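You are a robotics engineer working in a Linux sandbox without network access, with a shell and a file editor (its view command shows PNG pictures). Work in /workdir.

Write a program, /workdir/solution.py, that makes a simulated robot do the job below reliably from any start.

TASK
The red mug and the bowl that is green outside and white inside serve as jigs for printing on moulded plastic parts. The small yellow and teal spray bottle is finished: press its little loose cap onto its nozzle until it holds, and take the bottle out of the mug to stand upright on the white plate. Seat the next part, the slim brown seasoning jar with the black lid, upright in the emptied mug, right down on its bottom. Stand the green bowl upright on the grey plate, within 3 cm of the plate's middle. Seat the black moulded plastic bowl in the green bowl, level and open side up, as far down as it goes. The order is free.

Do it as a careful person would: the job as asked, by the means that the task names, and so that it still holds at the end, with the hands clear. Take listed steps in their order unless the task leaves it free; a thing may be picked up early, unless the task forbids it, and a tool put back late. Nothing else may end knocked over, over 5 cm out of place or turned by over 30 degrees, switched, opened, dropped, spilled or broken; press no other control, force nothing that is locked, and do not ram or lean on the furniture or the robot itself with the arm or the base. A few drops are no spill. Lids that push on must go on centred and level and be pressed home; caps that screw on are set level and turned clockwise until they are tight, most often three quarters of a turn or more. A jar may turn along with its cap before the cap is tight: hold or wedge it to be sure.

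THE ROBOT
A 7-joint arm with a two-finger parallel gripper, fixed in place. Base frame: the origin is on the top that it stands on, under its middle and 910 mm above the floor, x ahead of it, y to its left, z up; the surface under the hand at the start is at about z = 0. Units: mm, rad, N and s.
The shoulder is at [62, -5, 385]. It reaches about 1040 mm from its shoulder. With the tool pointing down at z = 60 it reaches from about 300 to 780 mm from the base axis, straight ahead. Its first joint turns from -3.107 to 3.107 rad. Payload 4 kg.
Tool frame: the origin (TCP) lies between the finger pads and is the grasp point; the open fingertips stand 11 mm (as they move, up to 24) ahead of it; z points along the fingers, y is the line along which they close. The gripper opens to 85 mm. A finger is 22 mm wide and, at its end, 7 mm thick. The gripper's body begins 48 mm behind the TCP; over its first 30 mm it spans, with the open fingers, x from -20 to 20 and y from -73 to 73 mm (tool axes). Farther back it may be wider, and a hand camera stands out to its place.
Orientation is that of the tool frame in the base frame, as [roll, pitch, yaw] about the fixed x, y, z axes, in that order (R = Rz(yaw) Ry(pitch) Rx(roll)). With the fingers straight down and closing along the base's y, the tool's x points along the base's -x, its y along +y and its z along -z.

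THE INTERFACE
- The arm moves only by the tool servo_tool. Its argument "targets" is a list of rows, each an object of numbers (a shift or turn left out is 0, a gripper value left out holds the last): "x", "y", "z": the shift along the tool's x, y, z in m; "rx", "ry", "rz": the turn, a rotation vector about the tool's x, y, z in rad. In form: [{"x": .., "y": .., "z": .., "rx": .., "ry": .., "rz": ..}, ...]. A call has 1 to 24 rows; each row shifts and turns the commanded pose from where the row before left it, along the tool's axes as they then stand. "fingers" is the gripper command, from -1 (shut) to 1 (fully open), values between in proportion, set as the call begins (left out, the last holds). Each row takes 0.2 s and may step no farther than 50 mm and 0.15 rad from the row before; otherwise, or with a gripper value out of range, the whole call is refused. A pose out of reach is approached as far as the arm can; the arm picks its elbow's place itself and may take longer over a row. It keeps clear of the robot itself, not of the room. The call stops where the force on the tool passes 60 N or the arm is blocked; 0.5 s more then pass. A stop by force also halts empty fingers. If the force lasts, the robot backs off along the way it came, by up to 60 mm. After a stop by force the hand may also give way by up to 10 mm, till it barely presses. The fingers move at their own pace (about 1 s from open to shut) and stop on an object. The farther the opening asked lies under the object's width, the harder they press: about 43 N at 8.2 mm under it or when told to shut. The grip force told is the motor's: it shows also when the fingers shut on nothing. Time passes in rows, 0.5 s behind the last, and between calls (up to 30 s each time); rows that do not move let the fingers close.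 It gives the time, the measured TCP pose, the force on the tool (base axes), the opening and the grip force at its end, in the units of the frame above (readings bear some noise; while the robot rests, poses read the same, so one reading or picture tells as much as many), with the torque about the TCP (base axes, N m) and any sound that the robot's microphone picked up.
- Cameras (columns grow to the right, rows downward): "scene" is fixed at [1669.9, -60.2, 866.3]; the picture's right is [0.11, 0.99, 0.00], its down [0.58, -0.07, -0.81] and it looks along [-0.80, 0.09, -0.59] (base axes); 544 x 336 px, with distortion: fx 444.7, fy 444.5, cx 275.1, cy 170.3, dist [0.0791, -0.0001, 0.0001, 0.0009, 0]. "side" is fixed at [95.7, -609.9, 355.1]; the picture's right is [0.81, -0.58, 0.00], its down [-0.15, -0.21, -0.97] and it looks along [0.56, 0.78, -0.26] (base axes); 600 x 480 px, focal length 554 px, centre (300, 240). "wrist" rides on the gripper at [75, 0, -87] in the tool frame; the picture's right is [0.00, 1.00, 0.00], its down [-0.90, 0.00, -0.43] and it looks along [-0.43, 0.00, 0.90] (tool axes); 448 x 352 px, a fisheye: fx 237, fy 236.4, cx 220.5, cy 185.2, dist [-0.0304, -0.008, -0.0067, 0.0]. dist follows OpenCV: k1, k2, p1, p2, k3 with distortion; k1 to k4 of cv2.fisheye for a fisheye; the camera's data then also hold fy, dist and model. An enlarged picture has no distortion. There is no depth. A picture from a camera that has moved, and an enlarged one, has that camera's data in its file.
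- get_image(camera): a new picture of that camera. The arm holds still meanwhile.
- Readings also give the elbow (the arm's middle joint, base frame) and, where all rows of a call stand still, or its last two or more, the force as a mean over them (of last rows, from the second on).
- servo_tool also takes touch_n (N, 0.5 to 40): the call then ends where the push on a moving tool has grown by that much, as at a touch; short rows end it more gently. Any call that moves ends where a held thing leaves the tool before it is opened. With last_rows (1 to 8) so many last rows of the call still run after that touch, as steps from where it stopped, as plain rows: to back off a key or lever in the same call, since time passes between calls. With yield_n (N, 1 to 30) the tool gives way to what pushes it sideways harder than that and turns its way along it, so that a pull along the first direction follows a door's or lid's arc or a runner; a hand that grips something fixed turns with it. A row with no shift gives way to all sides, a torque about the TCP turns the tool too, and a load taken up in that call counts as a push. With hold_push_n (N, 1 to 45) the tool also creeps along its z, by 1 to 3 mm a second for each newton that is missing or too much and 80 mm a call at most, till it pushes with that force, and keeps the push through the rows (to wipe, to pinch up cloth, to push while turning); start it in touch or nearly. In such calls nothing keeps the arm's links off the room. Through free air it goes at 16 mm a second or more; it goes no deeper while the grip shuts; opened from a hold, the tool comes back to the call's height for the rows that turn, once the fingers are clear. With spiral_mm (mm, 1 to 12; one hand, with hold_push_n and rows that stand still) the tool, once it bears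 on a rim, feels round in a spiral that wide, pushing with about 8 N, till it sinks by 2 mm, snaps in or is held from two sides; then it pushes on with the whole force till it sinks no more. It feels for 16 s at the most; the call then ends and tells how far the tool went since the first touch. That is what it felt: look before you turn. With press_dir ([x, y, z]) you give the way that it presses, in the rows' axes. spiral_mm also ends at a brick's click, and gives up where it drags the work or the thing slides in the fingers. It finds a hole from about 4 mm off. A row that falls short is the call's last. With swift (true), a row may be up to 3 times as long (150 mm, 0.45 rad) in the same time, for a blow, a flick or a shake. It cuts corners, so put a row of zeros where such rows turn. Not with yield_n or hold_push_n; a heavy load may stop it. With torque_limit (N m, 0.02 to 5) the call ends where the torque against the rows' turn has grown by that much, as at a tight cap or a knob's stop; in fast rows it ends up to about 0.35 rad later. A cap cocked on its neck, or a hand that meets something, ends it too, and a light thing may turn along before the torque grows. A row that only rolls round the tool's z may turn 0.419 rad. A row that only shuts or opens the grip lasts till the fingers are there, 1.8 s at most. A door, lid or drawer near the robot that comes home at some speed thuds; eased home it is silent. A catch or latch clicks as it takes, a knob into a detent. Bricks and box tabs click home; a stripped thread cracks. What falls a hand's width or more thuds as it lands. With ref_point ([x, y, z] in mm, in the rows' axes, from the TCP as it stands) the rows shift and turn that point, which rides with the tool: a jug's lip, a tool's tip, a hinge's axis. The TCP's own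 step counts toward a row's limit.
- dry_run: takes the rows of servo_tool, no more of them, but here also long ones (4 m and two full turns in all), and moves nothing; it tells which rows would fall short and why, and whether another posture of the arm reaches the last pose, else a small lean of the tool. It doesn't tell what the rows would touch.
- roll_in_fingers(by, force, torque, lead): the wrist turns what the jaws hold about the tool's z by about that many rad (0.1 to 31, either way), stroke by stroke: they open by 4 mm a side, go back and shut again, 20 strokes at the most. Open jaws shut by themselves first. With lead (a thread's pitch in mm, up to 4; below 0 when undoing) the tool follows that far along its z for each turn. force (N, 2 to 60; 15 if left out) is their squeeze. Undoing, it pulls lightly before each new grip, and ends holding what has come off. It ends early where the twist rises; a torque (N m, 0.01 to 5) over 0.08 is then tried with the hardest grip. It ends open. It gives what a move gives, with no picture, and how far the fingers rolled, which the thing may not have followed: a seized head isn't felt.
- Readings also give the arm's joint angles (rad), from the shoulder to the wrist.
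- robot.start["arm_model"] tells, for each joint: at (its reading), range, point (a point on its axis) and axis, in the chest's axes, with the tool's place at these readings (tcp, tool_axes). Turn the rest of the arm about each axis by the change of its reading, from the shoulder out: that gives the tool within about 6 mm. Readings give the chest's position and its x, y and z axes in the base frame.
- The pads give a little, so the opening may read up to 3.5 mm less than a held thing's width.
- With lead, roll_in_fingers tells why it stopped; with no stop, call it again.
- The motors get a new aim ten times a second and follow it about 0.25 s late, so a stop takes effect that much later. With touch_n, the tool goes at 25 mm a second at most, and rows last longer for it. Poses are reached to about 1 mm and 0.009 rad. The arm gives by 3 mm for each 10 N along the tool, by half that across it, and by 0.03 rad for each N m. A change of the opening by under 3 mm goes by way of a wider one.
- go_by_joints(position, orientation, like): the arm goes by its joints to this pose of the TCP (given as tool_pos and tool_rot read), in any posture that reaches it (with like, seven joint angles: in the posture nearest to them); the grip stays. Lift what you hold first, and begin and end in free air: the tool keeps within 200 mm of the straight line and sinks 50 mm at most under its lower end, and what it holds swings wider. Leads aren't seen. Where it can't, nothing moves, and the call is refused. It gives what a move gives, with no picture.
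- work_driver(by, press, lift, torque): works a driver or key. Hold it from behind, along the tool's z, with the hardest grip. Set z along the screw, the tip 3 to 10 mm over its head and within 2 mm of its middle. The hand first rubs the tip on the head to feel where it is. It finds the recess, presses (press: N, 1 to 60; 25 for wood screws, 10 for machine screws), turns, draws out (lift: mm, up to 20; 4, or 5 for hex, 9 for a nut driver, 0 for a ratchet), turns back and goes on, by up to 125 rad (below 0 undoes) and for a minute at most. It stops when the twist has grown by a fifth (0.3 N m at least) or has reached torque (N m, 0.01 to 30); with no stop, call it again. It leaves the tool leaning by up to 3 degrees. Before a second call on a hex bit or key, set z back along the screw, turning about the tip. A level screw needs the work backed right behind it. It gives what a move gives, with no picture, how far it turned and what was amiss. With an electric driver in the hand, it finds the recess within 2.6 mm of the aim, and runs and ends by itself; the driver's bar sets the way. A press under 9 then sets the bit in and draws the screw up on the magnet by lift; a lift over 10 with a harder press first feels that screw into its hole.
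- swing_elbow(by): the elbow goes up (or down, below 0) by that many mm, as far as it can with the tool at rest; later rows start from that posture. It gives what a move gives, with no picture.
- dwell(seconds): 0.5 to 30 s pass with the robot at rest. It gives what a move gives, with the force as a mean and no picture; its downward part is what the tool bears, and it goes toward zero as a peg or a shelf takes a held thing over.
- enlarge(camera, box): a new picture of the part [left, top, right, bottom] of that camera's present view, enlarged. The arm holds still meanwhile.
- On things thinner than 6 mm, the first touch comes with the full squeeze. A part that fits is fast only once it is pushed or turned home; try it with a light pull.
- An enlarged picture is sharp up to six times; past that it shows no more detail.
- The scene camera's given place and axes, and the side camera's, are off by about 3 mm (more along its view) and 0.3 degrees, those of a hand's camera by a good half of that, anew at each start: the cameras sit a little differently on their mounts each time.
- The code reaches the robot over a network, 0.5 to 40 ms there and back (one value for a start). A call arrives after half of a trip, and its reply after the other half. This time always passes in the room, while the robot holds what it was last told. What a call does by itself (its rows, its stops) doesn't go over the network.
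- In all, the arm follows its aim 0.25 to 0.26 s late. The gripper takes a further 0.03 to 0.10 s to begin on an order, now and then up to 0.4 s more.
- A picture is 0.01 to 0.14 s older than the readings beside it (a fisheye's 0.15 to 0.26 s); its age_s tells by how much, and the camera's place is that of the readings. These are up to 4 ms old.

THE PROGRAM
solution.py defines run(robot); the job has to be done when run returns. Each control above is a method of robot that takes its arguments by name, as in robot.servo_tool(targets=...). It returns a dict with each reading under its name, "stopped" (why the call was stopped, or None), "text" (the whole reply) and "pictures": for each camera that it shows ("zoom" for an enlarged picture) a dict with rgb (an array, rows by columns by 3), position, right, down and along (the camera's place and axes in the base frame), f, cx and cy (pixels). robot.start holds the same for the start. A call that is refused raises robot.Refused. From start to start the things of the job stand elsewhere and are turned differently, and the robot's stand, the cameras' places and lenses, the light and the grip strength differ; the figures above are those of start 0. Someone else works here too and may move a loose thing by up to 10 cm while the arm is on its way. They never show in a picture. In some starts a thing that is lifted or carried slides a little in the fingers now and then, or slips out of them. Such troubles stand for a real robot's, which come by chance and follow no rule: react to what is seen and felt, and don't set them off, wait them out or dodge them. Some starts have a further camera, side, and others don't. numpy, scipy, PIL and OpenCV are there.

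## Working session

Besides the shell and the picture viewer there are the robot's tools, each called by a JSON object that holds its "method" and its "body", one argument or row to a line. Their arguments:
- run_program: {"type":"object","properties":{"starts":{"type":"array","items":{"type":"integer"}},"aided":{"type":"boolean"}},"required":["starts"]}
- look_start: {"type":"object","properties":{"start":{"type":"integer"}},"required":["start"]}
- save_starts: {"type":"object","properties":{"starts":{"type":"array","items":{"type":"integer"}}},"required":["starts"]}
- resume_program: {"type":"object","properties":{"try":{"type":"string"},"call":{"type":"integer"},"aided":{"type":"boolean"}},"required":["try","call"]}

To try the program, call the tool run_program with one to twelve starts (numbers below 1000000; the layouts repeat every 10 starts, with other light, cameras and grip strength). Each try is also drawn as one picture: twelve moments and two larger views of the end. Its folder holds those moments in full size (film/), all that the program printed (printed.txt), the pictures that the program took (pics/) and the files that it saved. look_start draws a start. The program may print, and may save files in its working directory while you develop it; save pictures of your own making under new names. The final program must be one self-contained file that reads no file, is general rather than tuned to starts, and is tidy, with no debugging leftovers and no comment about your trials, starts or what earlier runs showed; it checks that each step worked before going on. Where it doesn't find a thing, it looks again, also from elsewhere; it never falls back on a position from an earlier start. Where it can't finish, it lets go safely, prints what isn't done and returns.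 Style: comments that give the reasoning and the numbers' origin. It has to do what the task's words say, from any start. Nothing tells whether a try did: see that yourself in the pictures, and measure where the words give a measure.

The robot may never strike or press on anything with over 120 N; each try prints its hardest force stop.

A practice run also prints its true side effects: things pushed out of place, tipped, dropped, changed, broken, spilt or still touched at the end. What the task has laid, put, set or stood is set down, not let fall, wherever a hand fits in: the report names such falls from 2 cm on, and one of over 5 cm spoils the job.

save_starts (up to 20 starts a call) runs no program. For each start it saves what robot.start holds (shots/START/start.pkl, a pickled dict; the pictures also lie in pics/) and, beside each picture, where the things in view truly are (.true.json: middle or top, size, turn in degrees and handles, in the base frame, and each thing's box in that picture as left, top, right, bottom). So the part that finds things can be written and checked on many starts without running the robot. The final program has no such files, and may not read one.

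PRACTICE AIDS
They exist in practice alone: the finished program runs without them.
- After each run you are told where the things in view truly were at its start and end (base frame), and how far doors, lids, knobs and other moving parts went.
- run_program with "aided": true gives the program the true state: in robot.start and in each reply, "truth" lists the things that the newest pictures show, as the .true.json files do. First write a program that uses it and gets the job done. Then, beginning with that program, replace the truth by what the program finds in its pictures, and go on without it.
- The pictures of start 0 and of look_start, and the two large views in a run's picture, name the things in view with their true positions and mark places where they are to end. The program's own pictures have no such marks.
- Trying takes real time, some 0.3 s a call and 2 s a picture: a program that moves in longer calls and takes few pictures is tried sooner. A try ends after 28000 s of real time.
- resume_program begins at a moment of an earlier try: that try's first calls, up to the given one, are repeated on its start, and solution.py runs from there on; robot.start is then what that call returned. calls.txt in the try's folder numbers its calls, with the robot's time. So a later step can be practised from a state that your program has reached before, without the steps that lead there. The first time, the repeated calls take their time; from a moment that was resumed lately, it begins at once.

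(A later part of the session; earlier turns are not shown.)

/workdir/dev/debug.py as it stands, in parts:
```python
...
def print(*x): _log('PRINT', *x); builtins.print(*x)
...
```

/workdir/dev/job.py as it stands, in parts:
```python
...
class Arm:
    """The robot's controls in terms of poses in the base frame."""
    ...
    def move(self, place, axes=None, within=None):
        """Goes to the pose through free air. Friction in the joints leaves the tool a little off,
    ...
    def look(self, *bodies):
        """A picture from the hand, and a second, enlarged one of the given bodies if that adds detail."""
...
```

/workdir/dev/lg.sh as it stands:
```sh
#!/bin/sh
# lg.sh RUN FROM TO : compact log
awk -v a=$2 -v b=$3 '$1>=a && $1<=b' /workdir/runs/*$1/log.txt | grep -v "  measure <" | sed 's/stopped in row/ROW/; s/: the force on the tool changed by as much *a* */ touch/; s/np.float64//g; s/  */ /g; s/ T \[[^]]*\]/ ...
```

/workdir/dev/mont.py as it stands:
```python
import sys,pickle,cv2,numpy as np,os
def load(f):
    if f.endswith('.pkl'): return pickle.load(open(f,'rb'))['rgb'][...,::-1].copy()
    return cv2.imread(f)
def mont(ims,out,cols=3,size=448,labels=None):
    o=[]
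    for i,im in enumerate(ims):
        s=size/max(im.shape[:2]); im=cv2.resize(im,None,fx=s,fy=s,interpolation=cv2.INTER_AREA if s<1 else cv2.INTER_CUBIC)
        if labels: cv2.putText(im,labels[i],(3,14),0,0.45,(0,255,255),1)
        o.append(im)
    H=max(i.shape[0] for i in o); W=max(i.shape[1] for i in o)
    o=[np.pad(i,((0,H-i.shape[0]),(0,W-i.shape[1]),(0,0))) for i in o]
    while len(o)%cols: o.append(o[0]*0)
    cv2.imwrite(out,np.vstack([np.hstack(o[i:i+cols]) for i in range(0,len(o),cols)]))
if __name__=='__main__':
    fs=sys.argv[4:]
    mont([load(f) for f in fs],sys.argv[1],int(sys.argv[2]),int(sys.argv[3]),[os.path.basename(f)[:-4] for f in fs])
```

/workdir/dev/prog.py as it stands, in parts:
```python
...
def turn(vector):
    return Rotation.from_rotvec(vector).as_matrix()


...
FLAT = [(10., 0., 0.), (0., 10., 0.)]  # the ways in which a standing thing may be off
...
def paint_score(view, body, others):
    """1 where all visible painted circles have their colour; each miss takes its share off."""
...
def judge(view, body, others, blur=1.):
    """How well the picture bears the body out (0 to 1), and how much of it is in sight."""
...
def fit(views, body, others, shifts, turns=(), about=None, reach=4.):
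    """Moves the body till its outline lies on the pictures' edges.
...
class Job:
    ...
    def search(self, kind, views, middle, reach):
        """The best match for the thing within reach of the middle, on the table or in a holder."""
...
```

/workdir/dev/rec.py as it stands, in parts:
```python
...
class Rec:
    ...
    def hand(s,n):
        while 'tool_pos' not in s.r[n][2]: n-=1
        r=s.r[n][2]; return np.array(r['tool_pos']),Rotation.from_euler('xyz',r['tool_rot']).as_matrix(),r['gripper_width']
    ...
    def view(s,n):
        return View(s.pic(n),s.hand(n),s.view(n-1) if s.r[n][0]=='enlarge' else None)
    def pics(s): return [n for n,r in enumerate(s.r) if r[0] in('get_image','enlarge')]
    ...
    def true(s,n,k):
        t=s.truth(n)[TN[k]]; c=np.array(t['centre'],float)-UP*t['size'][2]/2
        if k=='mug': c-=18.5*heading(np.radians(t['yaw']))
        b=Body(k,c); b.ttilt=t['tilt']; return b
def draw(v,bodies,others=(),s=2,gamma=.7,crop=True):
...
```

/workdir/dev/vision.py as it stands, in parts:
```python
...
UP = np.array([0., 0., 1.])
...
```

```bash
cd /workdir && dev/lg.sh 011_start62 73 86 ; echo; dev/lg.sh 011_start64 27 140 | grep -v 'servo 1 \['; for s in 60 61 63 65 66 67 68 69; do echo == $s; dev/lg.sh 011_start$s 26 75 | grep "touch_n': [32]\|dwell\|measure_held -> <cap \|recognise 'bottle" ; done
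```

```text
 73 measure_held -> <cap [732. -21.6 193.5] tilt 0.2 sc 0.00 ERR [ 1. -1.6 -0.5] ttilt 0> inhand [ 0.8 1.7 32. ] axis [ 0.1 -0.1]
 73 recognise 'bottle' -> <bottle [731.3 -21.5 7. ] tilt 0.0 sc 0.80 ERR [ 1.3 -1.5 0. ] ttilt 0>
 73 feel_onto_nozzle
 74 . servo 1 [731.3 -21.2 198.3] F [1.4, -1.0, 2.1] w 23.8 
 75 . servo 1 [729.4 -18.9 193.4] F [-0.2, 0.0, 0.3] w 23.8 
 76 . servo 1 [730.5 -20.2 195.8] F [0.4, -0.3, 0.8] w 23.8 
 77 . servo 21 {'touch_n': 3} [731. -20.1 183.7] F [0.1, -0.5, 0.8] w 23.8 ROW 14 touch
 77 feel_onto_nozzle -> True
 78 . servo 21 {'touch_n': 28} [733.5 -20.4 182.5] F [-3.7, -0.3, 22.6] w 23.8 ['heard: snap']
 79 . servo 1 [733.4 -20.5 182.5] F [-3.2, 0.1, 16.3] w 23.8 
 80 . dwell 0 {'seconds': 1.0} [733.4 -20.5 182.4] F [-2.7, -0.4, 15.7] w 23.8 
 81 . servo 1 [732.4 -20.4 182.4] F [0.6, 0.3, 2.9] w 23.8 
 82 . servo 21 {'touch_n': 36} [735.4 -20.6 182.4] F [-4.3, -1.5, 27.9] w 23.8 
 83 . servo 1 [734.8 -20.4 182.3] F [-1.6, -0.4, 21.8] w 23.8 
 84 . dwell 0 {'seconds': 1.0} [734.8 -20.3 182.3] F [-2.4, -0.9, 20.8] w 23.8 
 85 . servo 1 [732.6 -20.2 182. ] F [1.7, -0.9, 7.8] w 23.8 
 85 cap_bottle RAISES Trouble('the cap does not hold on the nozzle')
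 85 PRINT Trouble: the cap does not hold on the nozzle
 85 recover
 85 put_back
 86 !!! MOVED throat spray bottle [732.0, -20.0, 83.0] [727.0, -20.0, 107.0] 2
 86 . servo 1 [729.9 -20.3 206.2] F [-0.3, 0.6, -4.0] w 23.8 

 27 . servo 13 [630.7 -15.3 226.1] F [-0.6, -0.4, -0.5] w 23.7 
 30 measure_held -> <cap [632.7 -15.2 194.2] tilt 0.2 sc 0.00 ERR [2.7 0.9 0.2] ttilt 0> inhand [ 2. -0.5 32.3] axis [-0.2 0.1]
 30 recognise 'bottle' -> <bottle [631.8 -19.3 7. ] tilt 0.0 sc 0.81 ERR [1.8 0.7 0. ] ttilt 0>
 30 feel_onto_nozzle
 36 . servo 21 {'touch_n': 3} [630.6 -20.8 191.4] F [0.0, -0.1, 0.0] w 23.7 ROW 8 touch
 43 . servo 21 {'touch_n': 3} [630.9 -19.1 191.5] F [0.0, -0.8, 0.6] w 23.7 ROW 9 touch
 50 . servo 21 {'touch_n': 3} [627.6 -19.4 191.1] F [0.1, 0.3, 0.7] w 23.7 ROW 9 touch
 53 . servo 21 {'touch_n': 3} [632.8 -18.5 191.3] F [-0.7, 0.1, 0.9] w 23.7 ROW 10 touch
 60 . servo 21 {'touch_n': 3} [630. -20.1 191.3] F [0.0, -0.1, -0.3] w 23.7 ROW 9 touch
 67 . servo 21 {'touch_n': 3} [629.6 -18.8 191.2] F [0.2, 0.1, 0.4] w 23.7 ROW 9 touch
 72 . servo 21 {'touch_n': 3} [630.3 -20.9 191.3] F [-0.2, 0.1, 0.5] w 23.7 ROW 9 touch
 73 feel_onto_nozzle -> False
 73 bring_over 'bottle' (35.0)
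 78 measure_held -> <cap [632.2 -18.3 193.3] tilt 0.4 sc 0.00 ERR [2.3 0.7 0.3] ttilt 0> inhand [ 2.1 -0.8 32.3] axis [-0.2 0.1]
 78 recognise 'bottle' -> <bottle [631.8 -19.1 7. ] tilt 0.0 sc 0.82 ERR [1.8 0.9 0. ] ttilt 0>
 78 feel_onto_nozzle
 80 . servo 21 {'touch_n': 3} [629. -20.2 191.2] F [-0.2, 0.3, -0.1] w 23.7 ROW 9 touch
 87 . servo 21 {'touch_n': 3} [629.4 -18.6 191.3] F [1.3, -0.2, -0.1] w 23.7 ROW 6 touch
 94 . servo 21 {'touch_n': 3} [628.7 -18.9 191.1] F [0.4, 1.2, 0.3] w 23.7 ROW 7 touch
 98 . servo 21 {'touch_n': 3} [631.6 -18.8 191.4] F [0.2, 0.2, 0.7] w 23.7 ROW 8 touch
105 . servo 21 {'touch_n': 3} [628.8 -20.9 191.3] F [-0.6, 0.7, 0.3] w 23.7 ROW 7 touch
112 . servo 21 {'touch_n': 3} [629.5 -18. 191.3] F [-0.4, 0.3, 1.4] w 23.7 ROW 7 touch
119 . servo 21 {'touch_n': 3} [631.8 -21.1 191.1] F [0.7, 0.0, 0.1] w 23.7 ROW 8 touch
120 feel_onto_nozzle -> False
120 bring_over 'bottle' (35.0)
125 measure_held -> <cap [632.2 -19.2 193.5] tilt 0.2 sc 0.00 ERR [ 2.3 0.8 -0.5] ttilt 0> inhand [ 2.1 -0.5 32.3] axis [-0.2 0.1]
125 recognise 'bottle' -> <bottle [631.9 -19.1 7. ] tilt 0.0 sc 0.82 ERR [1.9 0.9 0. ] ttilt 0>
125 feel_onto_nozzle
131 . servo 21 {'touch_n': 3} [630.3 -21.4 191.2] F [0.0, 0.5, 0.7] w 23.7 ROW 8 touch
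134 . servo 21 {'touch_n': 3} [630.7 -19.8 181.7] F [0.3, -0.2, 0.3] w 23.8 ROW 19 touch
134 feel_onto_nozzle -> True
135 . servo 21 {'touch_n': 36} [635. -19.6 180.4] F [-4.5, -1.3, 28.3] w 23.8 ['heard: snap']
137 . dwell 0 {'seconds': 1.0} [632.8 -19.6 180.1] F [-1.0, -0.3, 16.4] w 23.8 
138 cap_bottle RAISES Trouble('the cap does not hold on the nozzle')
138 PRINT Trouble: the cap does not hold on the nozzle
138 recover
138 put_back
139 !!! MOVED throat spray bottle [630.0, -19.0, 83.0] [630.0, -20.0, 115.0] 1
140 !!! MOVED throat spray bottle [630.0, -20.0, 115.0] [619.0, 97.0, 115.0] 1
140 !!! MOVED mug [630.0, -38.0, 48.0] [630.0, 72.0, 48.0] 0
140 . servo 15 [618.1 99.2 212.3] F [-0.7, -0.5, -0.6] w 23.8 
== 60
 31 measure_held -> <cap [679.3 -65.9 192.3] tilt 0.1 sc 0.00 ERR [ 0.3 3.1 -0.7] ttilt 0> inhand [ 0.7 -2.7 33. ] axis [ 0.2 -0.2]
 31 recognise 'bottle' -> <bottle [680.2 -67.3 7. ] tilt 0.0 sc 0.82 ERR [0.2 2.7 0. ] ttilt 0>
 34 . servo 21 {'touch_n': 3} [679.8 -69.4 182.9] F [1.0, -0.1, 1.0] w 23.9 ROW 17 touch
 35 . servo 21 {'touch_n': 20} [680.2 -69.7 181.8] F [-0.1, -0.5, 0.7] w 23.9 ROW 17 touch['heard: snap']
 37 . dwell 0 {'seconds': 1.0} [678.8 -69.8 187.1] F [0.6, 0.5, -1.6] w 23.9 
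== 61
 30 measure_held -> <cap [685.6 -19.3 194. ] tilt 0.5 sc 0.00 ERR [-0.5 -0.4 -0. ] ttilt 0> inhand [ 0. 0.9 32.8] axis [-0.5 -0.1]
 30 recognise 'bottle' -> <bottle [679.4 -20.9 7. ] tilt 0.0 sc 0.85 ERR [-0.6 -0.9 0. ] ttilt 0>
 35 . servo 21 {'touch_n': 3} [680.4 -20.4 184.6] F [-0.4, 0.0, 1.0] w 24.1 ROW 16 touch
 36 . servo 21 {'touch_n': 20} [680.8 -20. 183.2] F [0.3, 0.3, 0.8] w 24.1 ROW 17 touch['heard: snap']
 38 . dwell 0 {'seconds': 1.0} [679.8 -19.9 189.5] F [0.8, 0.8, -1.6] w 24.1 
== 63
 30 measure_held -> <cap [682.1 -70.4 196.3] tilt 0.5 sc 0.00 ERR [ 1. -0.3 -0.7] ttilt 1> inhand [-0.4 0.5 33.6] axis [ 0.2 -0.5]
 30 recognise 'bottle' -> <bottle [680.6 -70.2 7. ] tilt 0.0 sc 0.83 ERR [ 0.6 -0.2 0. ] ttilt 0>
 36 . servo 21 {'touch_n': 3} [680.7 -70.1 184.2] F [-1.0, 0.4, 0.6] w 24.2 ROW 17 touch
 37 . servo 21 {'touch_n': 20} [681.6 -70.5 183.1] F [-0.3, -0.4, -0.4] w 24.2 ROW 17 touch['heard: snap']
 39 . dwell 0 {'seconds': 1.0} [680.6 -69.7 188.7] F [0.4, 0.4, -0.6] w 24.2 
== 65
 30 measure_held -> <cap [679.7 -19.5 194.2] tilt 0.2 sc 0.00 ERR [ 0.7 -0.5 -0.8] ttilt 0> inhand [ 0.5 0.1 33.2] axis [ 0.1 -0.1]
 30 recognise 'bottle' -> <bottle [679.8 -20.2 7. ] tilt 0.0 sc 0.83 ERR [-0.2 -0.2 0. ] ttilt 0>
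 32 . servo 21 {'touch_n': 3} [679. -20.5 184.7] F [0.5, -0.1, 1.3] w 23.9 ROW 16 touch
 33 . servo 21 {'touch_n': 20} [679.1 -20.4 183.5] F [-0.3, 0.6, 1.8] w 23.9 ROW 16 touch['heard: snap']
 35 . dwell 0 {'seconds': 1.0} [678.6 -21.2 189.5] F [-0.4, -0.8, -1.9] w 23.9 
== 66
 30 measure_held -> <cap [730.8 -20.2 194.2] tilt 0.4 sc 0.00 ERR [0.8 0.9 0.2] ttilt 0> inhand [-0.9 -0.6 33.2] axis [ 0.2 -0. ]
 30 recognise 'bottle' -> <bottle [729.7 -19.3 7. ] tilt 0.0 sc 0.83 ERR [-0.3 0.7 0. ] ttilt 0>
 36 . servo 21 {'touch_n': 3} [730.6 -20. 192.1] F [-0.1, 0.0, 1.0] w 24.1 ROW 7 touch
 40 . servo 21 {'touch_n': 3} [732.3 -19.9 184.9] F [-1.1, -0.4, 1.2] w 24.1 ROW 17 touch
 41 . servo 21 {'touch_n': 20} [732.1 -20.4 183.7] F [-0.1, 0.0, 0.8] w 24.1 ROW 18 touch['heard: snap']
 43 . dwell 0 {'seconds': 1.0} [731.5 -20.3 190.2] F [0.5, 0.0, -1.5] w 24.1 
== 67
 30 measure_held -> <cap [687.3 -22. 192.8] tilt 0.1 sc 0.00 ERR [ 1.4 0.9 -0.2] ttilt 0> inhand [-0.9 -1.1 33.9] axis [-0.5 0. ]
 30 recognise 'bottle' -> <bottle [681. -18.8 7. ] tilt 0.0 sc 0.84 ERR [1. 1.2 0. ] ttilt 0>
 36 . servo 21 {'touch_n': 3} [682.4 -18.7 193. ] F [0.1, -0.7, -0.2] w 24.0 ROW 10 touch
 43 . servo 21 {'touch_n': 3} [682.8 -19.6 185.5] F [-0.1, 0.1, 0.1] w 24.0 ROW 15 touch
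 44 . servo 21 {'touch_n': 20} [685.1 -20. 184.7] F [-1.2, -0.4, 0.5] w 24.0 ROW 17 touch['heard: snap']
 46 . dwell 0 {'seconds': 1.0} [684.6 -19.7 189.5] F [-0.1, 0.2, -1.8] w 24.0 
== 68
 30 measure_held -> <cap [683. -22.8 193.6] tilt 0.3 sc 0.00 ERR [-2.1 -0.7 -0.4] ttilt 0> inhand [-1.4 0.8 32.2] axis [ 0. -0.1]
 30 recognise 'bottle' -> <bottle [677.2 -20.7 7. ] tilt 0.0 sc 0.82 ERR [-2.8 -0.7 0. ] ttilt 0>
 36 . servo 21 {'touch_n': 3} [678. -20.3 189. ] F [-0.3, 0.6, 1.4] w 24.1 ROW 10 touch
 40 . servo 21 {'touch_n': 3} [680.8 -19.6 188.6] F [0.1, -0.5, 0.6] w 24.1 ROW 11 touch
 47 . servo 21 {'touch_n': 3} [677.7 -19.7 188.6] F [-0.6, 0.6, 0.6] w 24.1 ROW 11 touch
 54 . servo 21 {'touch_n': 3} [679.1 -18.8 188.7] F [-0.8, -1.0, -0.2] w 24.1 ROW 11 touch
 58 . servo 21 {'touch_n': 3} [679. -21.9 188.6] F [0.0, -0.7, -0.1] w 24.1 ROW 10 touch
 62 . servo 21 {'touch_n': 3} [677.7 -19.1 188.5] F [0.6, -0.5, 1.0] w 24.1 ROW 12 touch
 69 . servo 21 {'touch_n': 3} [679.4 -20. 181.2] F [0.2, -0.8, 0.1] w 24.1 ROW 20 touch
 70 . servo 21 {'touch_n': 20} [682.2 -20.7 178.1] F [0.2, 0.0, -2.4] w 23.6 ROW 19 touch['heard: snap']
 72 . dwell 0 {'seconds': 1.0} [682.6 -20.8 186.2] F [1.0, 0.2, -2.0] w 23.6 
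== 69
 30 measure_held -> <cap [731.5 -17.1 199. ] tilt 0.5 sc 0.00 ERR [1.4 1.8 3. ] ttilt 0> inhand [ 1.2 -1.7 28.3] axis [-0.3 0. ]
 30 recognise 'bottle' -> <bottle [730.5 -17.8 7. ] tilt 0.0 sc 0.83 ERR [0.5 2.2 0. ] ttilt 0>
 36 . servo 21 {'touch_n': 3} [728.8 -19.2 190.3] F [0.2, -0.3, 0.3] w 24.2 ROW 5 touch
 43 . servo 21 {'touch_n': 3} [730.7 -19.5 182.8] F [0.2, -0.1, 0.8] w 24.2 ROW 13 touch
 44 . servo 21 {'touch_n': 20} [730.6 -19.6 181.5] F [-0.4, -0.8, -0.4] w 24.2 ROW 18 touch['heard: snap']
 46 . dwell 0 {'seconds': 1.0} [729.8 -19.4 187.4] F [0.8, -0.2, -1.7] w 24.2 
```

```bash
cd /workdir/dev && cat > a1.py <<'E'
from rec import *
import re
np.set_printoptions(precision=1,suppress=True,linewidth=200,sign=' ')
num=lambda s:np.array([float(x) for x in s.split()])
for d in sorted(glob.glob('/workdir/runs/%s*'%sys.argv[1])):
    R=Rec(d); print(d[-7:],[R.r[n][2]['mean force'][2] for n in range(1,len(R.r)) if R.r[n][0]=='dwell' and n<90 and (R.r[n][1]['seconds']>.6 or n<12)])
    for l in open(d+'/log.txt'):
        m=re.search(r'measure_held -> <cap .* inhand \[(.*?)\]',l)
        if m: ih=num(m[1])
        m=re.search(r"recognise 'bottle' -> <bottle \[(.*?)\]",l)
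        if m: b=num(m[1])
        if "'touch_n': 3}" in l:
            n=int(l.split()[0]); p0,a0,_=R.hand(n-1); p1,a1,_=R.hand(n); c0=p0+a0@ih-b; c1=p1+a1@ih-b
            print('   ',n,'before',c0[:2],'after',c1[:2],'z %.1f'%c1[2],'drift',(c1-c0)[:2],'OK' if c1[2]<149 else '')
E
python3 a1.py 011
```

```text
start60 [-0.02, 0.06, -0.07, -0.18, -2.12]
    34 before [ 0.2 -0.4] after [ 1.   0.4] z 142.9 drift [ 0.8  0.8] OK
start61 [0.14, 0.18, -0.03, -0.08, -1.94]
    35 before [-0.3 -0.2] after [ 0.5 -0.4] z 144.8 drift [ 0.8 -0.2] OK
start62 [-0.11, -0.08, -0.43, 0.14, 16.19, 20.4]
    36 before [-0.1  0.4] after [ 0.6  0.8] z 152.0 drift [ 0.7  0.4] 
    43 before [ 1.1 -0.5] after [ 1.8 -0.5] z 152.0 drift [ 0.7  0. ] 
    46 before [-1.1 -0.3] after [-1.6  0.5] z 151.9 drift [-0.5  0.8] 
    50 before [ 1.   1.1] after [ 1.4  1. ] z 152.1 drift [ 0.4 -0.1] 
    57 before [-1.1 -1.4] after [-0.1 -1.3] z 152.0 drift [ 1.   0.1] 
    60 before [-1.2  1.2] after [-0.9  1.1] z 151.8 drift [ 0.3 -0.1] 
    67 before [ 0.6 -1.6] after [ 0.8 -0.3] z 152.1 drift [ 0.2  1.3] 
    77 before [ 0.1 -0.2] after [ 0.6 -0.1] z 144.7 drift [ 0.5  0.1] OK
start63 [0.0, -0.35, 0.05, 0.0, -2.04]
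    36 before [ 0.1  0.3] after [-0.3  0. ] z 143.6 drift [-0.3 -0.3] OK
start64 [0.11, 0.05, 0.01, -0.04]
    36 before [-0.5  0. ] after [ 0.6 -1.1] z 152.1 drift [ 1.1 -1.1] 
    43 before [ 1.2  0. ] after [ 0.9  0.8] z 152.2 drift [-0.3  0.8] 
    50 before [-1.2 -1. ] after [-2.3  0.4] z 151.8 drift [-1.1  1.4] 
    53 before [ 0.9  0.9] after [ 2.9  1.3] z 152.0 drift [ 2.1  0.4] 
    60 before [-0.9 -0.3] after [ 0.1 -0.6] z 152.0 drift [ 1.  -0.3] 
    67 before [-0.2  0.6] after [-0.3  1. ] z 151.9 drift [-0.2  0.4] 
    72 before [ 0.8 -0.8] after [ 0.6 -1.1] z 152.0 drift [-0.2 -0.3] 
    80 before [ 0.3  0.1] after [-0.7 -0.3] z 151.9 drift [-1.  -0.4] 
    87 before [ 0.9  0.8] after [-0.3  1.3] z 152.0 drift [-1.2  0.5] 
    94 before [-1.5 -0.1] after [-0.9  1. ] z 151.8 drift [ 0.6  1.1] 
    98 before [ 0.9  1. ] after [ 2.  1.] z 152.1 drift [ 1.  0.] 
    105 before [-0.8 -0.5] after [-1.1 -1. ] z 152.0 drift [-0.3 -0.5] 
    112 before [-0.6  0.7] after [-0.1  1.6] z 152.0 drift [ 0.5  0.9] 
    119 before [ 1.4 -0.1] after [ 1.9 -1.2] z 151.8 drift [ 0.5 -1.1] 
    131 before [ 0.9 -0.8] after [ 0.6 -1.8] z 151.9 drift [-0.3 -1. ] 
    134 before [ 0.9 -0.2] after [ 0.7 -0.3] z 142.4 drift [-0.2 -0.1] OK
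start65 [0.05, -0.25, 0.05, 0.12, -2.17]
    32 before [-0.3 -0.3] after [-0.2 -0.4] z 144.5 drift [ 0.1 -0.1] OK
start66 [0.08, -0.21, 0.25, 0.09, -2.0]
    36 before [-1.3  0.6] after [-0.  -0.1] z 151.9 drift [ 1.3 -0.7] 
    40 before [ 0.9  0. ] after [ 1.9  0.2] z 144.7 drift [ 1.   0.2] OK
start67 [-0.22, -0.18, 0.05, 0.14, -1.73]
    36 before [ 0.7  0.3] after [ 0.2  1.2] z 152.1 drift [-0.5  0.9] 
    43 before [ 1.   0.6] after [ 0.6  0.3] z 144.6 drift [-0.4 -0.3] OK
start68 [0.28, 0.05, 0.09, -0.25, -1.89]
    36 before [-0.7 -0.6] after [-0.7 -0.5] z 149.8 drift [-0.   0.1] 
    40 before [ 1.5 -0.3] after [ 2.1  0.2] z 149.4 drift [ 0.6  0.4] 
    47 before [-0.6  0.1] after [-0.7  0.1] z 149.4 drift [-0.1  0. ] 
    54 before [ 0.5  0.7] after [ 0.6  1.3] z 149.5 drift [ 0.1  0.6] 
    58 before [-0.6 -1.1] after [ 0.2 -1.8] z 149.4 drift [ 0.8 -0.7] 
    62 before [-0.4  0.5] after [-0.8  0.7] z 149.3 drift [-0.4  0.2] 
    69 before [ 0.3 -0.9] after [ 0.9  0.1] z 142.0 drift [ 0.6  1. ] OK
start69 [0.3, 0.02, 0.11, -0.04, -1.88]
    36 before [-0.5  0.4] after [-0.8  0.1] z 155.0 drift [-0.3 -0.3] 
    43 before [ 0.4 -0.1] after [ 1.4 -0.1] z 147.5 drift [ 1.  0.] OK
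```

```bash
cd /workdir/dev && cat > a2.py <<'E'
from rec import *
np.set_printoptions(precision=2,suppress=True,linewidth=200,sign=' ')
D=[]
for d in sorted(glob.glob('/workdir/runs/01[01]*')):
    R=Rec(d)
    for n in range(2,len(R.r)):
        nm,kw,rep=R.r[n]
        if nm not in('servo_tool','dwell') or rep['stopped']: continue
        p0,a0,_=R.hand(n-1); p1,a1,_=R.hand(n); a=a0.copy(); s=np.zeros(3); rot=0
        for r in kw.get('targets',[]):
            s+=a@np.array([r.get(k,0) for k in 'xyz'])*1000; v=np.array([r.get(k,0) for k in('rx','ry','rz')]); a=a@turn(v); rot+=np.linalg.norm(v)
        if rot>.03 or abs(rep['ft_force'][2])>5 or abs(R.r[n-1][2].get('ft_force',[0,0,0])[2])>5: continue
        D.append((np.linalg.norm(s) if nm=='servo_tool' else -1,*(p1-p0-s),*s,'touch_n' in kw))
D=np.array(D,float)
for lo,hi in((-2,-.5),(-.5,.01),(.01,.6),(.6,1),(1,1.5),(1.5,2.5),(2.5,4),(4,8),(8,30),(30,70),(70,200)):
    k=(D[:,0]>lo)&(D[:,0]<=hi); E=D[k,1:4]
    print(lo,hi,k.sum(),'mean',E.mean(0),'sd',E.std(0),'unmoved %.2f'%(np.linalg.norm(E+D[k,4:7],axis=1)<.25).mean())
k=(D[:,0]>8)&(D[:,6]<-.9*D[:,0]); print('down',D[k,1:4].mean(0),D[k,1:4].std(0))
k=(D[:,0]>4)&(D[:,6]>.9*D[:,0]); print('up',D[k,1:4].mean(0),D[k,1:4].std(0))
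E
python3 a2.py; python3 - <<'E'
from rec import *
np.set_printoptions(precision=2,suppress=True,linewidth=200,sign=' ')
R=Rec('011_start64')
for n in range(31,52):
    nm,kw,rep=R.r[n]; p0,a0,_=R.hand(n-1); p1,a1,_=R.hand(n)
    s=sum(a0@np.array([r.get(k,0) for k in 'xyz'])*1000 for r in kw['targets'])
    print(n,'cmd',s,'got',p1-p0,'dq',(np.array(rep['joint angles'])-R.r[n-1][2].get('joint angles',rep['joint angles']))*1000,rep['t'])
E
```

```text
-2 -0.5 598 mean [ 0.02 -0.02  0.02] sd [ 0.32  0.25  0.52] unmoved 0.38
-0.5 0.01 314 mean [-0.01 -0.04  0.01] sd [ 0.31  0.32  0.41] unmoved 0.48
0.01 0.6 63 mean [ 0.05  0.05 -0.05] sd [ 0.49  0.51  0.48] unmoved 0.33
0.6 1 145 mean [-0.02 -0.02 -0.  ] sd [ 0.51  0.51  0.53] unmoved 0.06
1 1.5 181 mean [ 0.06  0.    0.07] sd [ 0.53  0.57  0.7 ] unmoved 0.01
1.5 2.5 119 mean [-0.02 -0.14 -0.15] sd [ 0.53  0.58  0.73] unmoved 0.00
2.5 4 77 mean [-0.04  0.04  0.04] sd [ 0.65  0.59  0.82] unmoved 0.00
4 8 120 mean [-0.1  -0.05 -0.07] sd [ 0.7   0.52  0.72] unmoved 0.00
8 30 93 mean [ 0.2   0.04  0.13] sd [ 0.82  0.85  0.8 ] unmoved 0.00
30 70 271 mean [-0.15  0.07 -0.05] sd [ 1.    1.    0.99] unmoved 0.00
70 200 215 mean [-0.03  0.08 -0.09] sd [ 1.26  1.17  1.35] unmoved 0.00
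down [ 0.07  0.1  -0.05] [ 1.04  0.98  1.18]
up [-0.22  0.02 -0.05] [ 1.05  1.03  1.02]
31 cmd [ -0.95  -4.24 -30.2 ] got [ -2.   -2.4 -29.6] dq [ 0.  0.  0.  0.  0.  0.  0.] 52.0
32 cmd [ 1.05 -1.84 -0.6 ] got [ 2.1 -2.7 -1.2] dq [-11.   9.  -6. -12.  -5.   6.  12.] 52.7
33 cmd [-1.05  0.86  0.6 ] got [-1.2  0.9  1.2] dq [  9. -12.   6.  19.   5. -20.  -9.] 53.5
34 cmd [ 0.15 -0.04 -0.6 ] got [-0.2  0.1 -1.2] dq [ -7.   9.  -6. -12.  -5.  16.   7.] 54.2
35 cmd [ 0.35 -0.14  0.6 ] got [ 0.   0.   1.2] dq [ 7. -4.  6.  0.  5.  0. -7.] 55.0
36 cmd [ -0.   0. -20.] got [ 1.1 -1.2 -5.5] dq [-2. 11.  0.  0.  0. -9.  2.] 57.2
37 cmd [ 0. -0.  5.] got [-0.1  0.1  5. ] dq [ 0. -7.  0. -4.  0. 11.  0.] 57.9
38 cmd [ 0.55  0.96 -0.1 ] got [ 0.7  1.2 -1.4] dq [ 4.  3.  0. -2.  0.  0. -2.] 58.7
39 cmd [-0.15 -0.24  1.3 ] got [ 0.1 -0.2  2.4] dq [-11.  -9.  -6.   9.  -7. -11.   9.] 59.4
40 cmd [-0.25 -0.04 -1.1 ] got [-1.4  1.1 -1.8] dq [ 13.   6.   7.  -5.   7.   9. -10.] 60.1
41 cmd [ 1.15 -1.14  0.7 ] got [ 1.5 -2.3  0.2] dq [-6.  1. -1. -5. -2.  4.  3.] 60.9
42 cmd [-0.35  1.16  0.5 ] got [-0.2  1.   1. ] dq [-5.  0. -6. -2. -5.  3.  7.] 61.6
43 cmd [  0.   0. -20.] got [-0.3  0.8 -5.3] dq [  2.   7.   2.   7.   0. -14.  -2.] 64.0
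44 cmd [-0. -0.  5.] got [-0.7  0.   5. ] dq [ 0. -8.  0. -2.  0. 11.  0.] 64.8
45 cmd [-1.55 -0.64 -0.2 ] got [-0.9 -0.9 -0.6] dq [ 5. -2.  5.  7.  5. -6. -5.] 65.5
46 cmd [-0.65  0.26  0.4 ] got [-0.8 -0.6  0.9] dq [ -9.  -7.  -7.   9.  -5. -10.   7.] 66.4
47 cmd [ 0.15  0.86 -0.5 ] got [ 0.7  0.6  0.1] dq [ 4.  3.  4. -5.  2.  5. -3.] 67.2
48 cmd [-0.55  0.26 -0.6 ] got [ 0.3  1.6 -1.6] dq [ 12.   7.   5. -11.   7.  12.  -9.] 68.0
49 cmd [-0.85 -1.34  1.  ] got [-0.8 -2.4  1.9] dq [-12. -10.  -3.  14.  -9. -14.   3.] 68.7
50 cmd [ -0.   0. -20.] got [-1.1  1.4 -6.1] dq [  3.   7.   0.   7.   0. -12.  -3.] 71.1
51 cmd [-0. -0.  5.] got [-1.4 -0.3  4.5] dq [-1. -9.  0.  5.  0.  4.  2.] 71.8
```

```bash
cd /workdir && dev/lg.sh 011_start63 112 128 ; echo; dev/lg.sh 011_start64 160 177; echo; dev/lg.sh 011_start69 88 96
```

```text
113 recognise 'black bowl' -> <black bowl [713.6 257.4 0. ] tilt 0.0 sc 0.86 ERR [ 1.6 0.4 -0.5] ttilt 0>
114 . servo 3 [651.6 182.8 126.6] F [0.0, -0.7, 0.8] w 29.5 
117 recognise 'black bowl' -> <black bowl [712.4 256.8 0. ] tilt 0.0 sc 0.89 ERR [ 0.4 -0.2 -0.5] ttilt 0>
118 . servo 1 [650.9 184.2 124.2] F [-0.3, 0.0, -0.2] w 29.5 
119 . servo 12 {'touch_n': 6} [663.8 198.8 65.7] F [0.4, -0.2, 0.2] w 29.5 
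122 . servo 1 [662.9 197.6 68.5] F [-1.1, 0.2, -0.5] w 29.5 
122 approach -> True
123 . servo 1 {'fingers': -1.0} [663.2 197.8 67.6] F [-0.2, 0.3, 0.1] w 5.4 
123 bring_over 'green bowl' (18.0)
124 . servo 4 [662.6 198.4 199.1] F [-0.9, -0.1, -0.3] w 0.0 
124 bring_over RAISES Trouble('the thing left the fingers')
124 transfer RAISES Trouble('the thing left the fingers')
124 PRINT Trouble: the thing left the fingers
124 recover
125 !!! MOVED black plastic bowl [663.0, 202.0, 34.0] [669.0, 204.0, 30.0] 0
125 . servo 1 {'fingers': -0.81} [663.1 198.2 199.6] F [-0.4, -0.2, -0.5] w 8.0 
126 . servo 1 {'fingers': -0.29} [663.1 198.2 199.6] F [0.6, -1.0, 0.4] w 30.2 
127 . servo 2 [651.5 183.5 255.9] F [0.1, 0.5, -0.9] w 30.2 
127 survey ['white plate', 'grey plate', 'green bowl', 'black bowl', 'mug', 'capped bottle', 'jar']
128 . servo 9 [698.4 100.6 300.1] F [-0.3, 0.2, -0.1] w 30.2 

160 search 'cap' (460.0) -> None
160 transfer 'bottle' 'white plate'
160 pick 'bottle' 'white plate'
160 plan_grip <bottle [624.6 96.1 7. ] tilt 0.0 sc 0.67 ERR [1.6 2.1 0. ] ttilt 0> <bottle [453.8 -15.7 6. ] tilt 0.0 sc 0.00 ERR [-169.2 -109.7 -1. ] ttilt 0> None -> (a
160 approach 'bottle'
161 . servo 8 [623.3 95.9 218.2] F [0.8, -0.3, -0.5] w 50.2 
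162 . servo 1 {'fingers': 0.36} [623.5 96. 219.7] F [-0.3, 0.3, -0.2] w 57.8 
164 recognise 'white plate' -> <white plate [453.7 -15.5 0. ] tilt 0.0 sc 0.89 ERR [ 1.7 2.5 -0.5] ttilt 0>
164 recognise 'black bowl' -> <black bowl [663.8 309.2 0. ] tilt 0.0 sc 0.86 ERR [ 1.8 2.2 -0.5] ttilt 0>
164 recognise 'mug' -> <mug [620.1 86.8 0. ] tilt 0.0 sc 0.85 ERR [ 1.8 0.4 -0.5] ttilt 0>
164 search 'bottle' array([624.9, 95.8, 7. ]) (125.0) -> <bottle [624.9 95.8 7. ] tilt 0.0 sc 0.67 ERR [1.9 1.8 0. ] ttilt 0>
164 recognise 'bottle' -> <bottle [624.9 95.8 7. ] tilt 0.0 sc 0.67 ERR [1.9 1.8 0. ] ttilt 0>
165 . servo 1 [625.6 96. 219.7] F [-1.1, -0.2, 0.9] w 57.8 
168 search 'bottle' array([624.4, 95.3, 7. ]) (125.0) -> <bottle [624.4 95.3 7. ] tilt 0.0 sc 0.68 ERR [1.4 1.3 0. ] ttilt 0>
168 recognise 'bottle' -> <bottle [624.4 95.3 7. ] tilt 0.0 sc 0.68 ERR [1.4 1.3 0. ] ttilt 0>
169 . servo 1 [624.3 95.7 220.5] F [-0.1, 0.7, -0.9] w 57.8 
170 . servo 13 {'touch_n': 6} [624.2 96.2 160. ] F [1.2, -0.7, -0.5] w 57.8 
173 . servo 1 [624.5 95.2 160.1] F [0.5, 0.9, 0.5] w 57.8 
173 approach -> True
174 . servo 1 {'fingers': -1.0} [624.5 95.1 160. ] F [-0.4, -0.8, -0.2] w 30.5 
174 bring_over 'white plate' (18.0)
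175 . servo 4 [623. 94.5 272.3] F [-0.8, 0.0, -1.2] w 0.0 ['heard: thud']
175 bring_over RAISES Trouble('the thing left the fingers')
175 transfer RAISES Trouble('the thing left the fingers')
175 PRINT Trouble: the thing left the fingers
175 recover
176 !!! MOVED lid [554.0, 165.0, 14.0] [552.0, 213.0, 12.0] 90
176 . servo 1 {'fingers': -0.81} [623.2 94.4 272.6] F [-0.3, -0.3, 0.4] w 8.0 
177 !!! MOVED lid [552.0, 213.0, 12.0] [552.0, 226.0, 12.0] 90
177 . servo 1 {'fingers': 0.36} [623.2 94.4 272.5] F [0.0, 0.4, 0.1] w 57.6 

 88 recognise 'green bowl' -> <green bowl [903.7 199.3 0. ] tilt 0.0 sc 0.93 ERR [ 3.7 -0.7 0. ] ttilt 0>
 89 . servo 3 [812.7 181.9 121.6] F [0.2, -0.1, -0.5] w 35.6 
 92 recognise 'green bowl' -> <green bowl [907.2 200.5 0. ] tilt 0.0 sc 0.79 ERR [7.2 0.5 0. ] ttilt 0>
 93 . servo 1 [816.4 182.7 122.8] F [-0.1, 1.0, 0.1] w 35.6 
 94 !!! MOVED cereal bowl [900.0, 200.0, 34.0] [867.0, 201.0, 34.0] 0
 94 . servo 13 {'touch_n': 6} [827.4 180. 91.1] F [-0.7, -0.7, -1.2] w 35.6 ROW 10 touch
 95 . servo 1 [814.7 182.6 121.9] F [-0.6, -0.7, -1.6] w 35.6 
 95 approach -> False
 95 plan_grip <green bowl [907.2 200.5 0. ] tilt 0.0 sc 0.79 ERR [40.2 -0.5 0. ] ttilt 0> <green bowl [893.2 12.2 6. ] tilt 0.0 sc 0.00 ERR [ 26.2 -188.8 6. ] ttilt 0> No
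 95 approach 'green bowl'
 96 . servo 3 [816. 182.2 216.4] F [-0.3, 0.1, 0.6] w 35.6 
```

```bash
cd /workdir/dev && cat > v5.py <<'E'
from rec import *
ims=[];L=[]
for s in (62,69):
    R=Rec('011_start%d'%s); n=[p for p in R.pics() if R.r[p][0]=='enlarge'][1]
    vs=[R.view(n-1),R.view(n)]; b=R.true(n,'cap'); b.foot[2]=0
    f=fit(vs,b,[],4*np.eye(3)); print(s,n,b.foot,f.foot,f.score,[judge(v,f,[]) for v in vs],paint_score(vs[1],f,[]))
    ims.append(draw(vs[1],[f],s=1,crop=False)); L.append('%d %d'%(s,n))
R=Rec('011_start69')
for n in [p for p in R.pics() if 86<p<102]:
    v=R.view(n); b=R.true(n,'green bowl'); f=fit([v],b,[],FLAT); print(n,R.r[n][0],b.foot,b.ttilt,f.foot,f.score,v.hand[0])
    ims.append(draw(v,[b,f],s=2,crop=False)); L.append(str(n))
mont(ims[:6],'/tmp/a.png',3,560,L)
for n in range(88,100): print(n,R.r[n][0],[(t['centre'],t['tilt']) for t in R.r[n][2].get('truth') or [] if t['name']=='cereal bowl'])
E
python3 v5.py
```

```text
62 27 [722. 100.   0.] [724.1 101.    1.8] 0.6663664701228339 [(np.float64(0.5865991131055182), np.float64(0.625)), (np.float64(0.7461338271401496), np.float64(0.625))] 0.9589844
69 25 [718. 100.   0.] [715.7 102.5   3.3] 0.6704723682732114 [(np.float64(0.5435434143128747), np.float64(0.6666666666666666)), (np.float64(0.7974013222335484), np.float64(0.6666666666666666))] 0.97083336
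88 get_image [900. 200.   0.] 0 [903.7 199.3   0. ] 0.9336496572584275 [813.6 186.8 215.6]
91 get_image [900. 200.   0.] 0 [904.2 198.7   0. ] 0.9158007295201738 [812.6 181.8 121.2]
92 enlarge [900. 200.   0.] 0 [902.5 199.6   0. ] 0.7226120784874844 [812.6 181.8 121.2]
100 get_image [867. 201.   0.] 0 [868.9 200.5   0. ] 0.8696392021463033 [821.3 167.4 214.8]
88 get_image [([900.0, 200.0, 34.0], 0)]
89 servo_tool [([900.0, 200.0, 34.0], 0)]
90 dwell [([900.0, 200.0, 34.0], 0)]
91 get_image [([900.0, 200.0, 34.0], 0)]
92 enlarge [([900.0, 200.0, 34.0], 0)]
93 servo_tool [([900.0, 200.0, 34.0], 0)]
94 servo_tool [([867.0, 201.0, 34.0], 0)]
95 servo_tool [([867.0, 201.0, 34.0], 0)]
96 servo_tool [([867.0, 201.0, 34.0], 0)]
97 servo_tool [([867.0, 201.0, 34.0], 0)]
98 servo_tool [([867.0, 201.0, 34.0], 0)]
99 dwell [([867.0, 201.0, 34.0], 0)]
```

View /tmp/a.png

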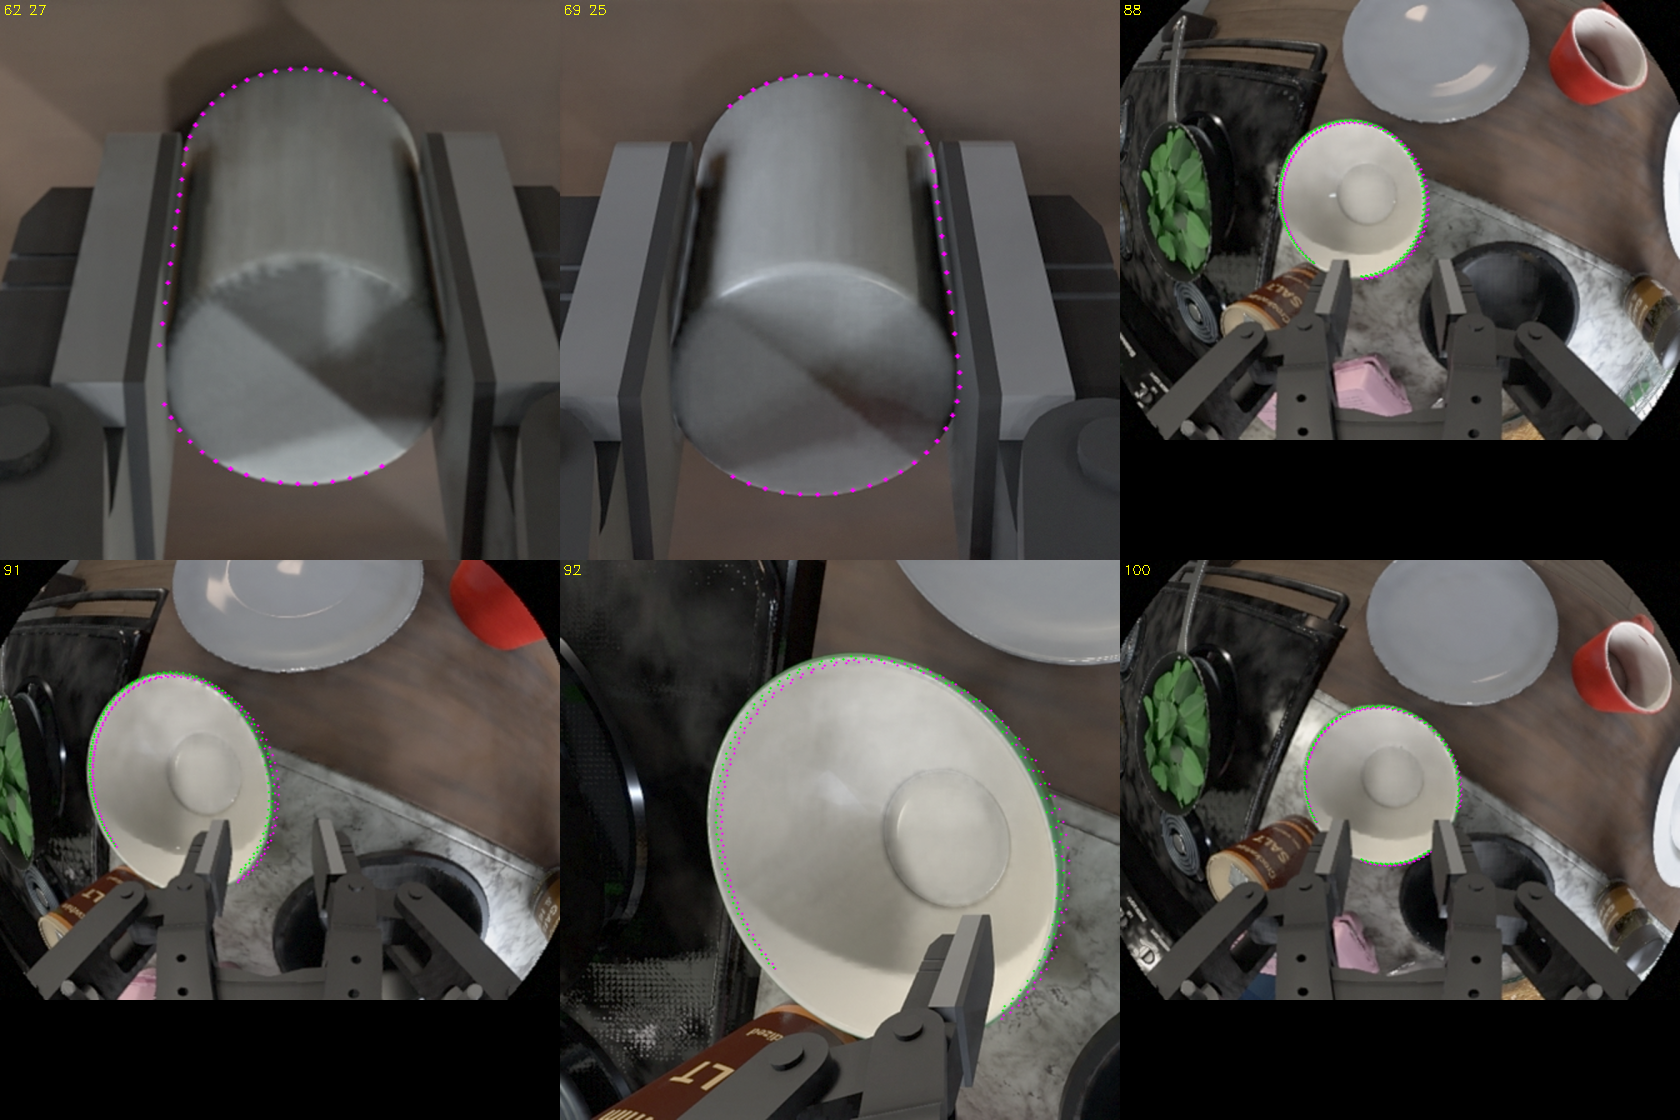

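```bash
cd /workdir/dev && cat > e7.py <<'E'
def run(robot):
    np.set_printoptions(precision=1, suppress=True, linewidth=200)
    arm = Arm(robot)
    def show(tag):
        r = arm.reply; t = [x for x in r.get('truth') or [] if x['name'] == 'black plastic bowl']
        print(tag, arm.place, 'w', arm.opening, 'gf', r['grasp_force'], r['stopped'], [((np.array(x['centre']) - arm.place) @ arm.axes, x['centre'], x['tilt']) for x in t])
    arm.look(); show('start')
    for k in range(9):
        try: arm.move(arm.place + (8 if k < 4 else 25) * UP)
        except Trouble as e: print(e)
        show(k)
        if k in (0, 3, 6): arm.look()
E
cat vision.py job.py e7.py > ../solution.py
```

```text
(no output)
```

{"method": "resume_program", "body": {
  "try": "011_start63",
  "call": 123,
  "aided": true
}}

```text
start 63: the program ran to its end; ended at 163 s after 17 calls; force stops 0; side effects: egg bowl is still touched; picture: runs/012_start63/film.png
truly, at the start (base frame, mm): throat spray bottle middle [680.0, -70.0, 83.0], turned 0.0 degrees; small serving plate middle [475.0, -20.0, 13.0], turned -91.0 degrees; seasoning jar middle [542.0, 189.0, 63.0], turned -143.0 degrees; mug middle [680.0, -88.0, 48.0], turned -90.0 degrees; cereal bowl middle [850.0, 150.0, 34.0], turned 0.0 degrees; side plate middle [849.0, -79.0, 10.0], turned 90.0 degrees; black plastic bowl middle [712.0, 257.0, 30.0], turned 0.0 degrees; clear salad tub middle [310.0, 267.0, 43.0], turned 95.0 degrees; spinach leaf middle [278.0, 196.0, 9.0], turned 21.0 degrees; spinach leaf middle [340.0, 263.0, 8.0], turned 90.0 degrees; spinach leaf middle [288.0, 348.0, 9.0], turned 160.0 degrees; seasoning jar flip lid middle [542.0, 189.0, 130.0], turned to -0.0 degrees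 (shut 0.0, open 150.0); short pepper oil bottle middle [319.0, 556.0, 126.0], turned 50.0 degrees; bag of shredded cheese middle [494.0, 388.0, 54.0]; tall pepper oil bottle middle [304.0, 636.0, 173.0], turned 50.0 degrees
truly, at the end (base frame, mm): throat spray bottle middle [476.0, -19.0, 82.0], turned 9.0 degrees; small serving plate middle [475.0, -20.0, 13.0], turned -91.0 degrees; seasoning jar middle [542.0, 189.0, 63.0], turned -143.0 degrees; mug middle [680.0, -88.0, 48.0], turned -90.0 degrees; cereal bowl middle [850.0, -79.0, 40.0], turned -61.0 degrees; side plate middle [849.0, -79.0, 10.0], turned 90.0 degrees; black plastic bowl middle [712.0, 258.0, 178.0], turned 0.0 degrees; seasoning jar flip lid middle [542.0, 189.0, 130.0], turned to -0.0 degrees (shut 0.0, open 150.0); salt canister spout middle [880.0, 279.0, 137.0], turned to -0.0 degrees (shut 0.0, open 60.0); crumpled clear bag middle [628.0, 387.0, 41.0]; egg middle [768.0, 360.0, 33.0], turned 1.0 degrees; salt canister middle [880.0, 300.0, 69.0], turned 0.0 degrees; lid middle [476.0, -19.0, 166.0], turned -81.0 degrees; bag of shredded cheese middle [494.0, 388.0, 54.0]; egg middle [762.0, 428.0, 35.0], turned 1.0 degrees; egg carton lid middle [824.0, 469.0, 69.0], turned to 6.9 degrees (shut 0.0, open 165.0)
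truly, parts that move: seasoning jar flip lid turns from 0 (shut) to 150 (open) degrees: -0 at the start, -0 to -0 on the way, -0 at the end; salt canister spout turns from 0 (shut) to 60 (open) degrees: -0 at the start, -0 to -0 on the way, -0 at the end; egg carton lid turns from 0 (shut) to 165 (open) degrees: 6.9 at the start, 6.9 to 6.9 on the way, 6.9 at the end
start [662.7 197.8  69.1] w 5.1 gf 33.4 None [(array([ -1.2, -60.1,  61.2]), [711.0, 257.0, 30.0], 0)]
0 [662.4 198.3  77.7] w 5.1 gf 32.6 None [(array([ -0.5, -59.4,  62.7]), [711.0, 257.0, 37.0], 1)]
1 [663.5 197.9  85.2] w 6.7 gf 0.1 None [(array([ -1. , -53.9,  71. ]), [710.0, 255.0, 35.0], 7)]
2 [662.6 199.2  92.4] w 5.1 gf 32.7 None [(array([ -0.6, -57.7,  68. ]), [711.0, 258.0, 46.0], 3)]
3 [663.1 198.4 100.4] w 5.1 gf 32.3 None [(array([ -0.7, -58.5,  68.3]), [712.0, 258.0, 54.0], 3)]
4 [662.4 198.  125.7] w 5.1 gf 32.8 None [(array([ -0.6, -57.8,  68.4]), [711.0, 257.0, 79.0], 3)]
5 [662.9 198.8 151. ] w 5.1 gf 32.8 None [(array([ -0.3, -58.2,  68.8]), [712.0, 258.0, 104.0], 3)]
6 [663.7 198.1 175.7] w 5.1 gf 32.7 None [(array([  0. , -58.2,  68.5]), [713.0, 257.0, 129.0], 3)]
7 [662.7 198.4 200.8] w 5.1 gf 32.5 None [(array([  0.2, -57.9,  68.5]), [712.0, 257.0, 154.0], 3)]
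8 [663.1 198.8 224.2] w 5.1 gf 32.8 None [(array([ -0.5, -58.3,  68. ]), [712.0, 258.0, 178.0], 3)]
```

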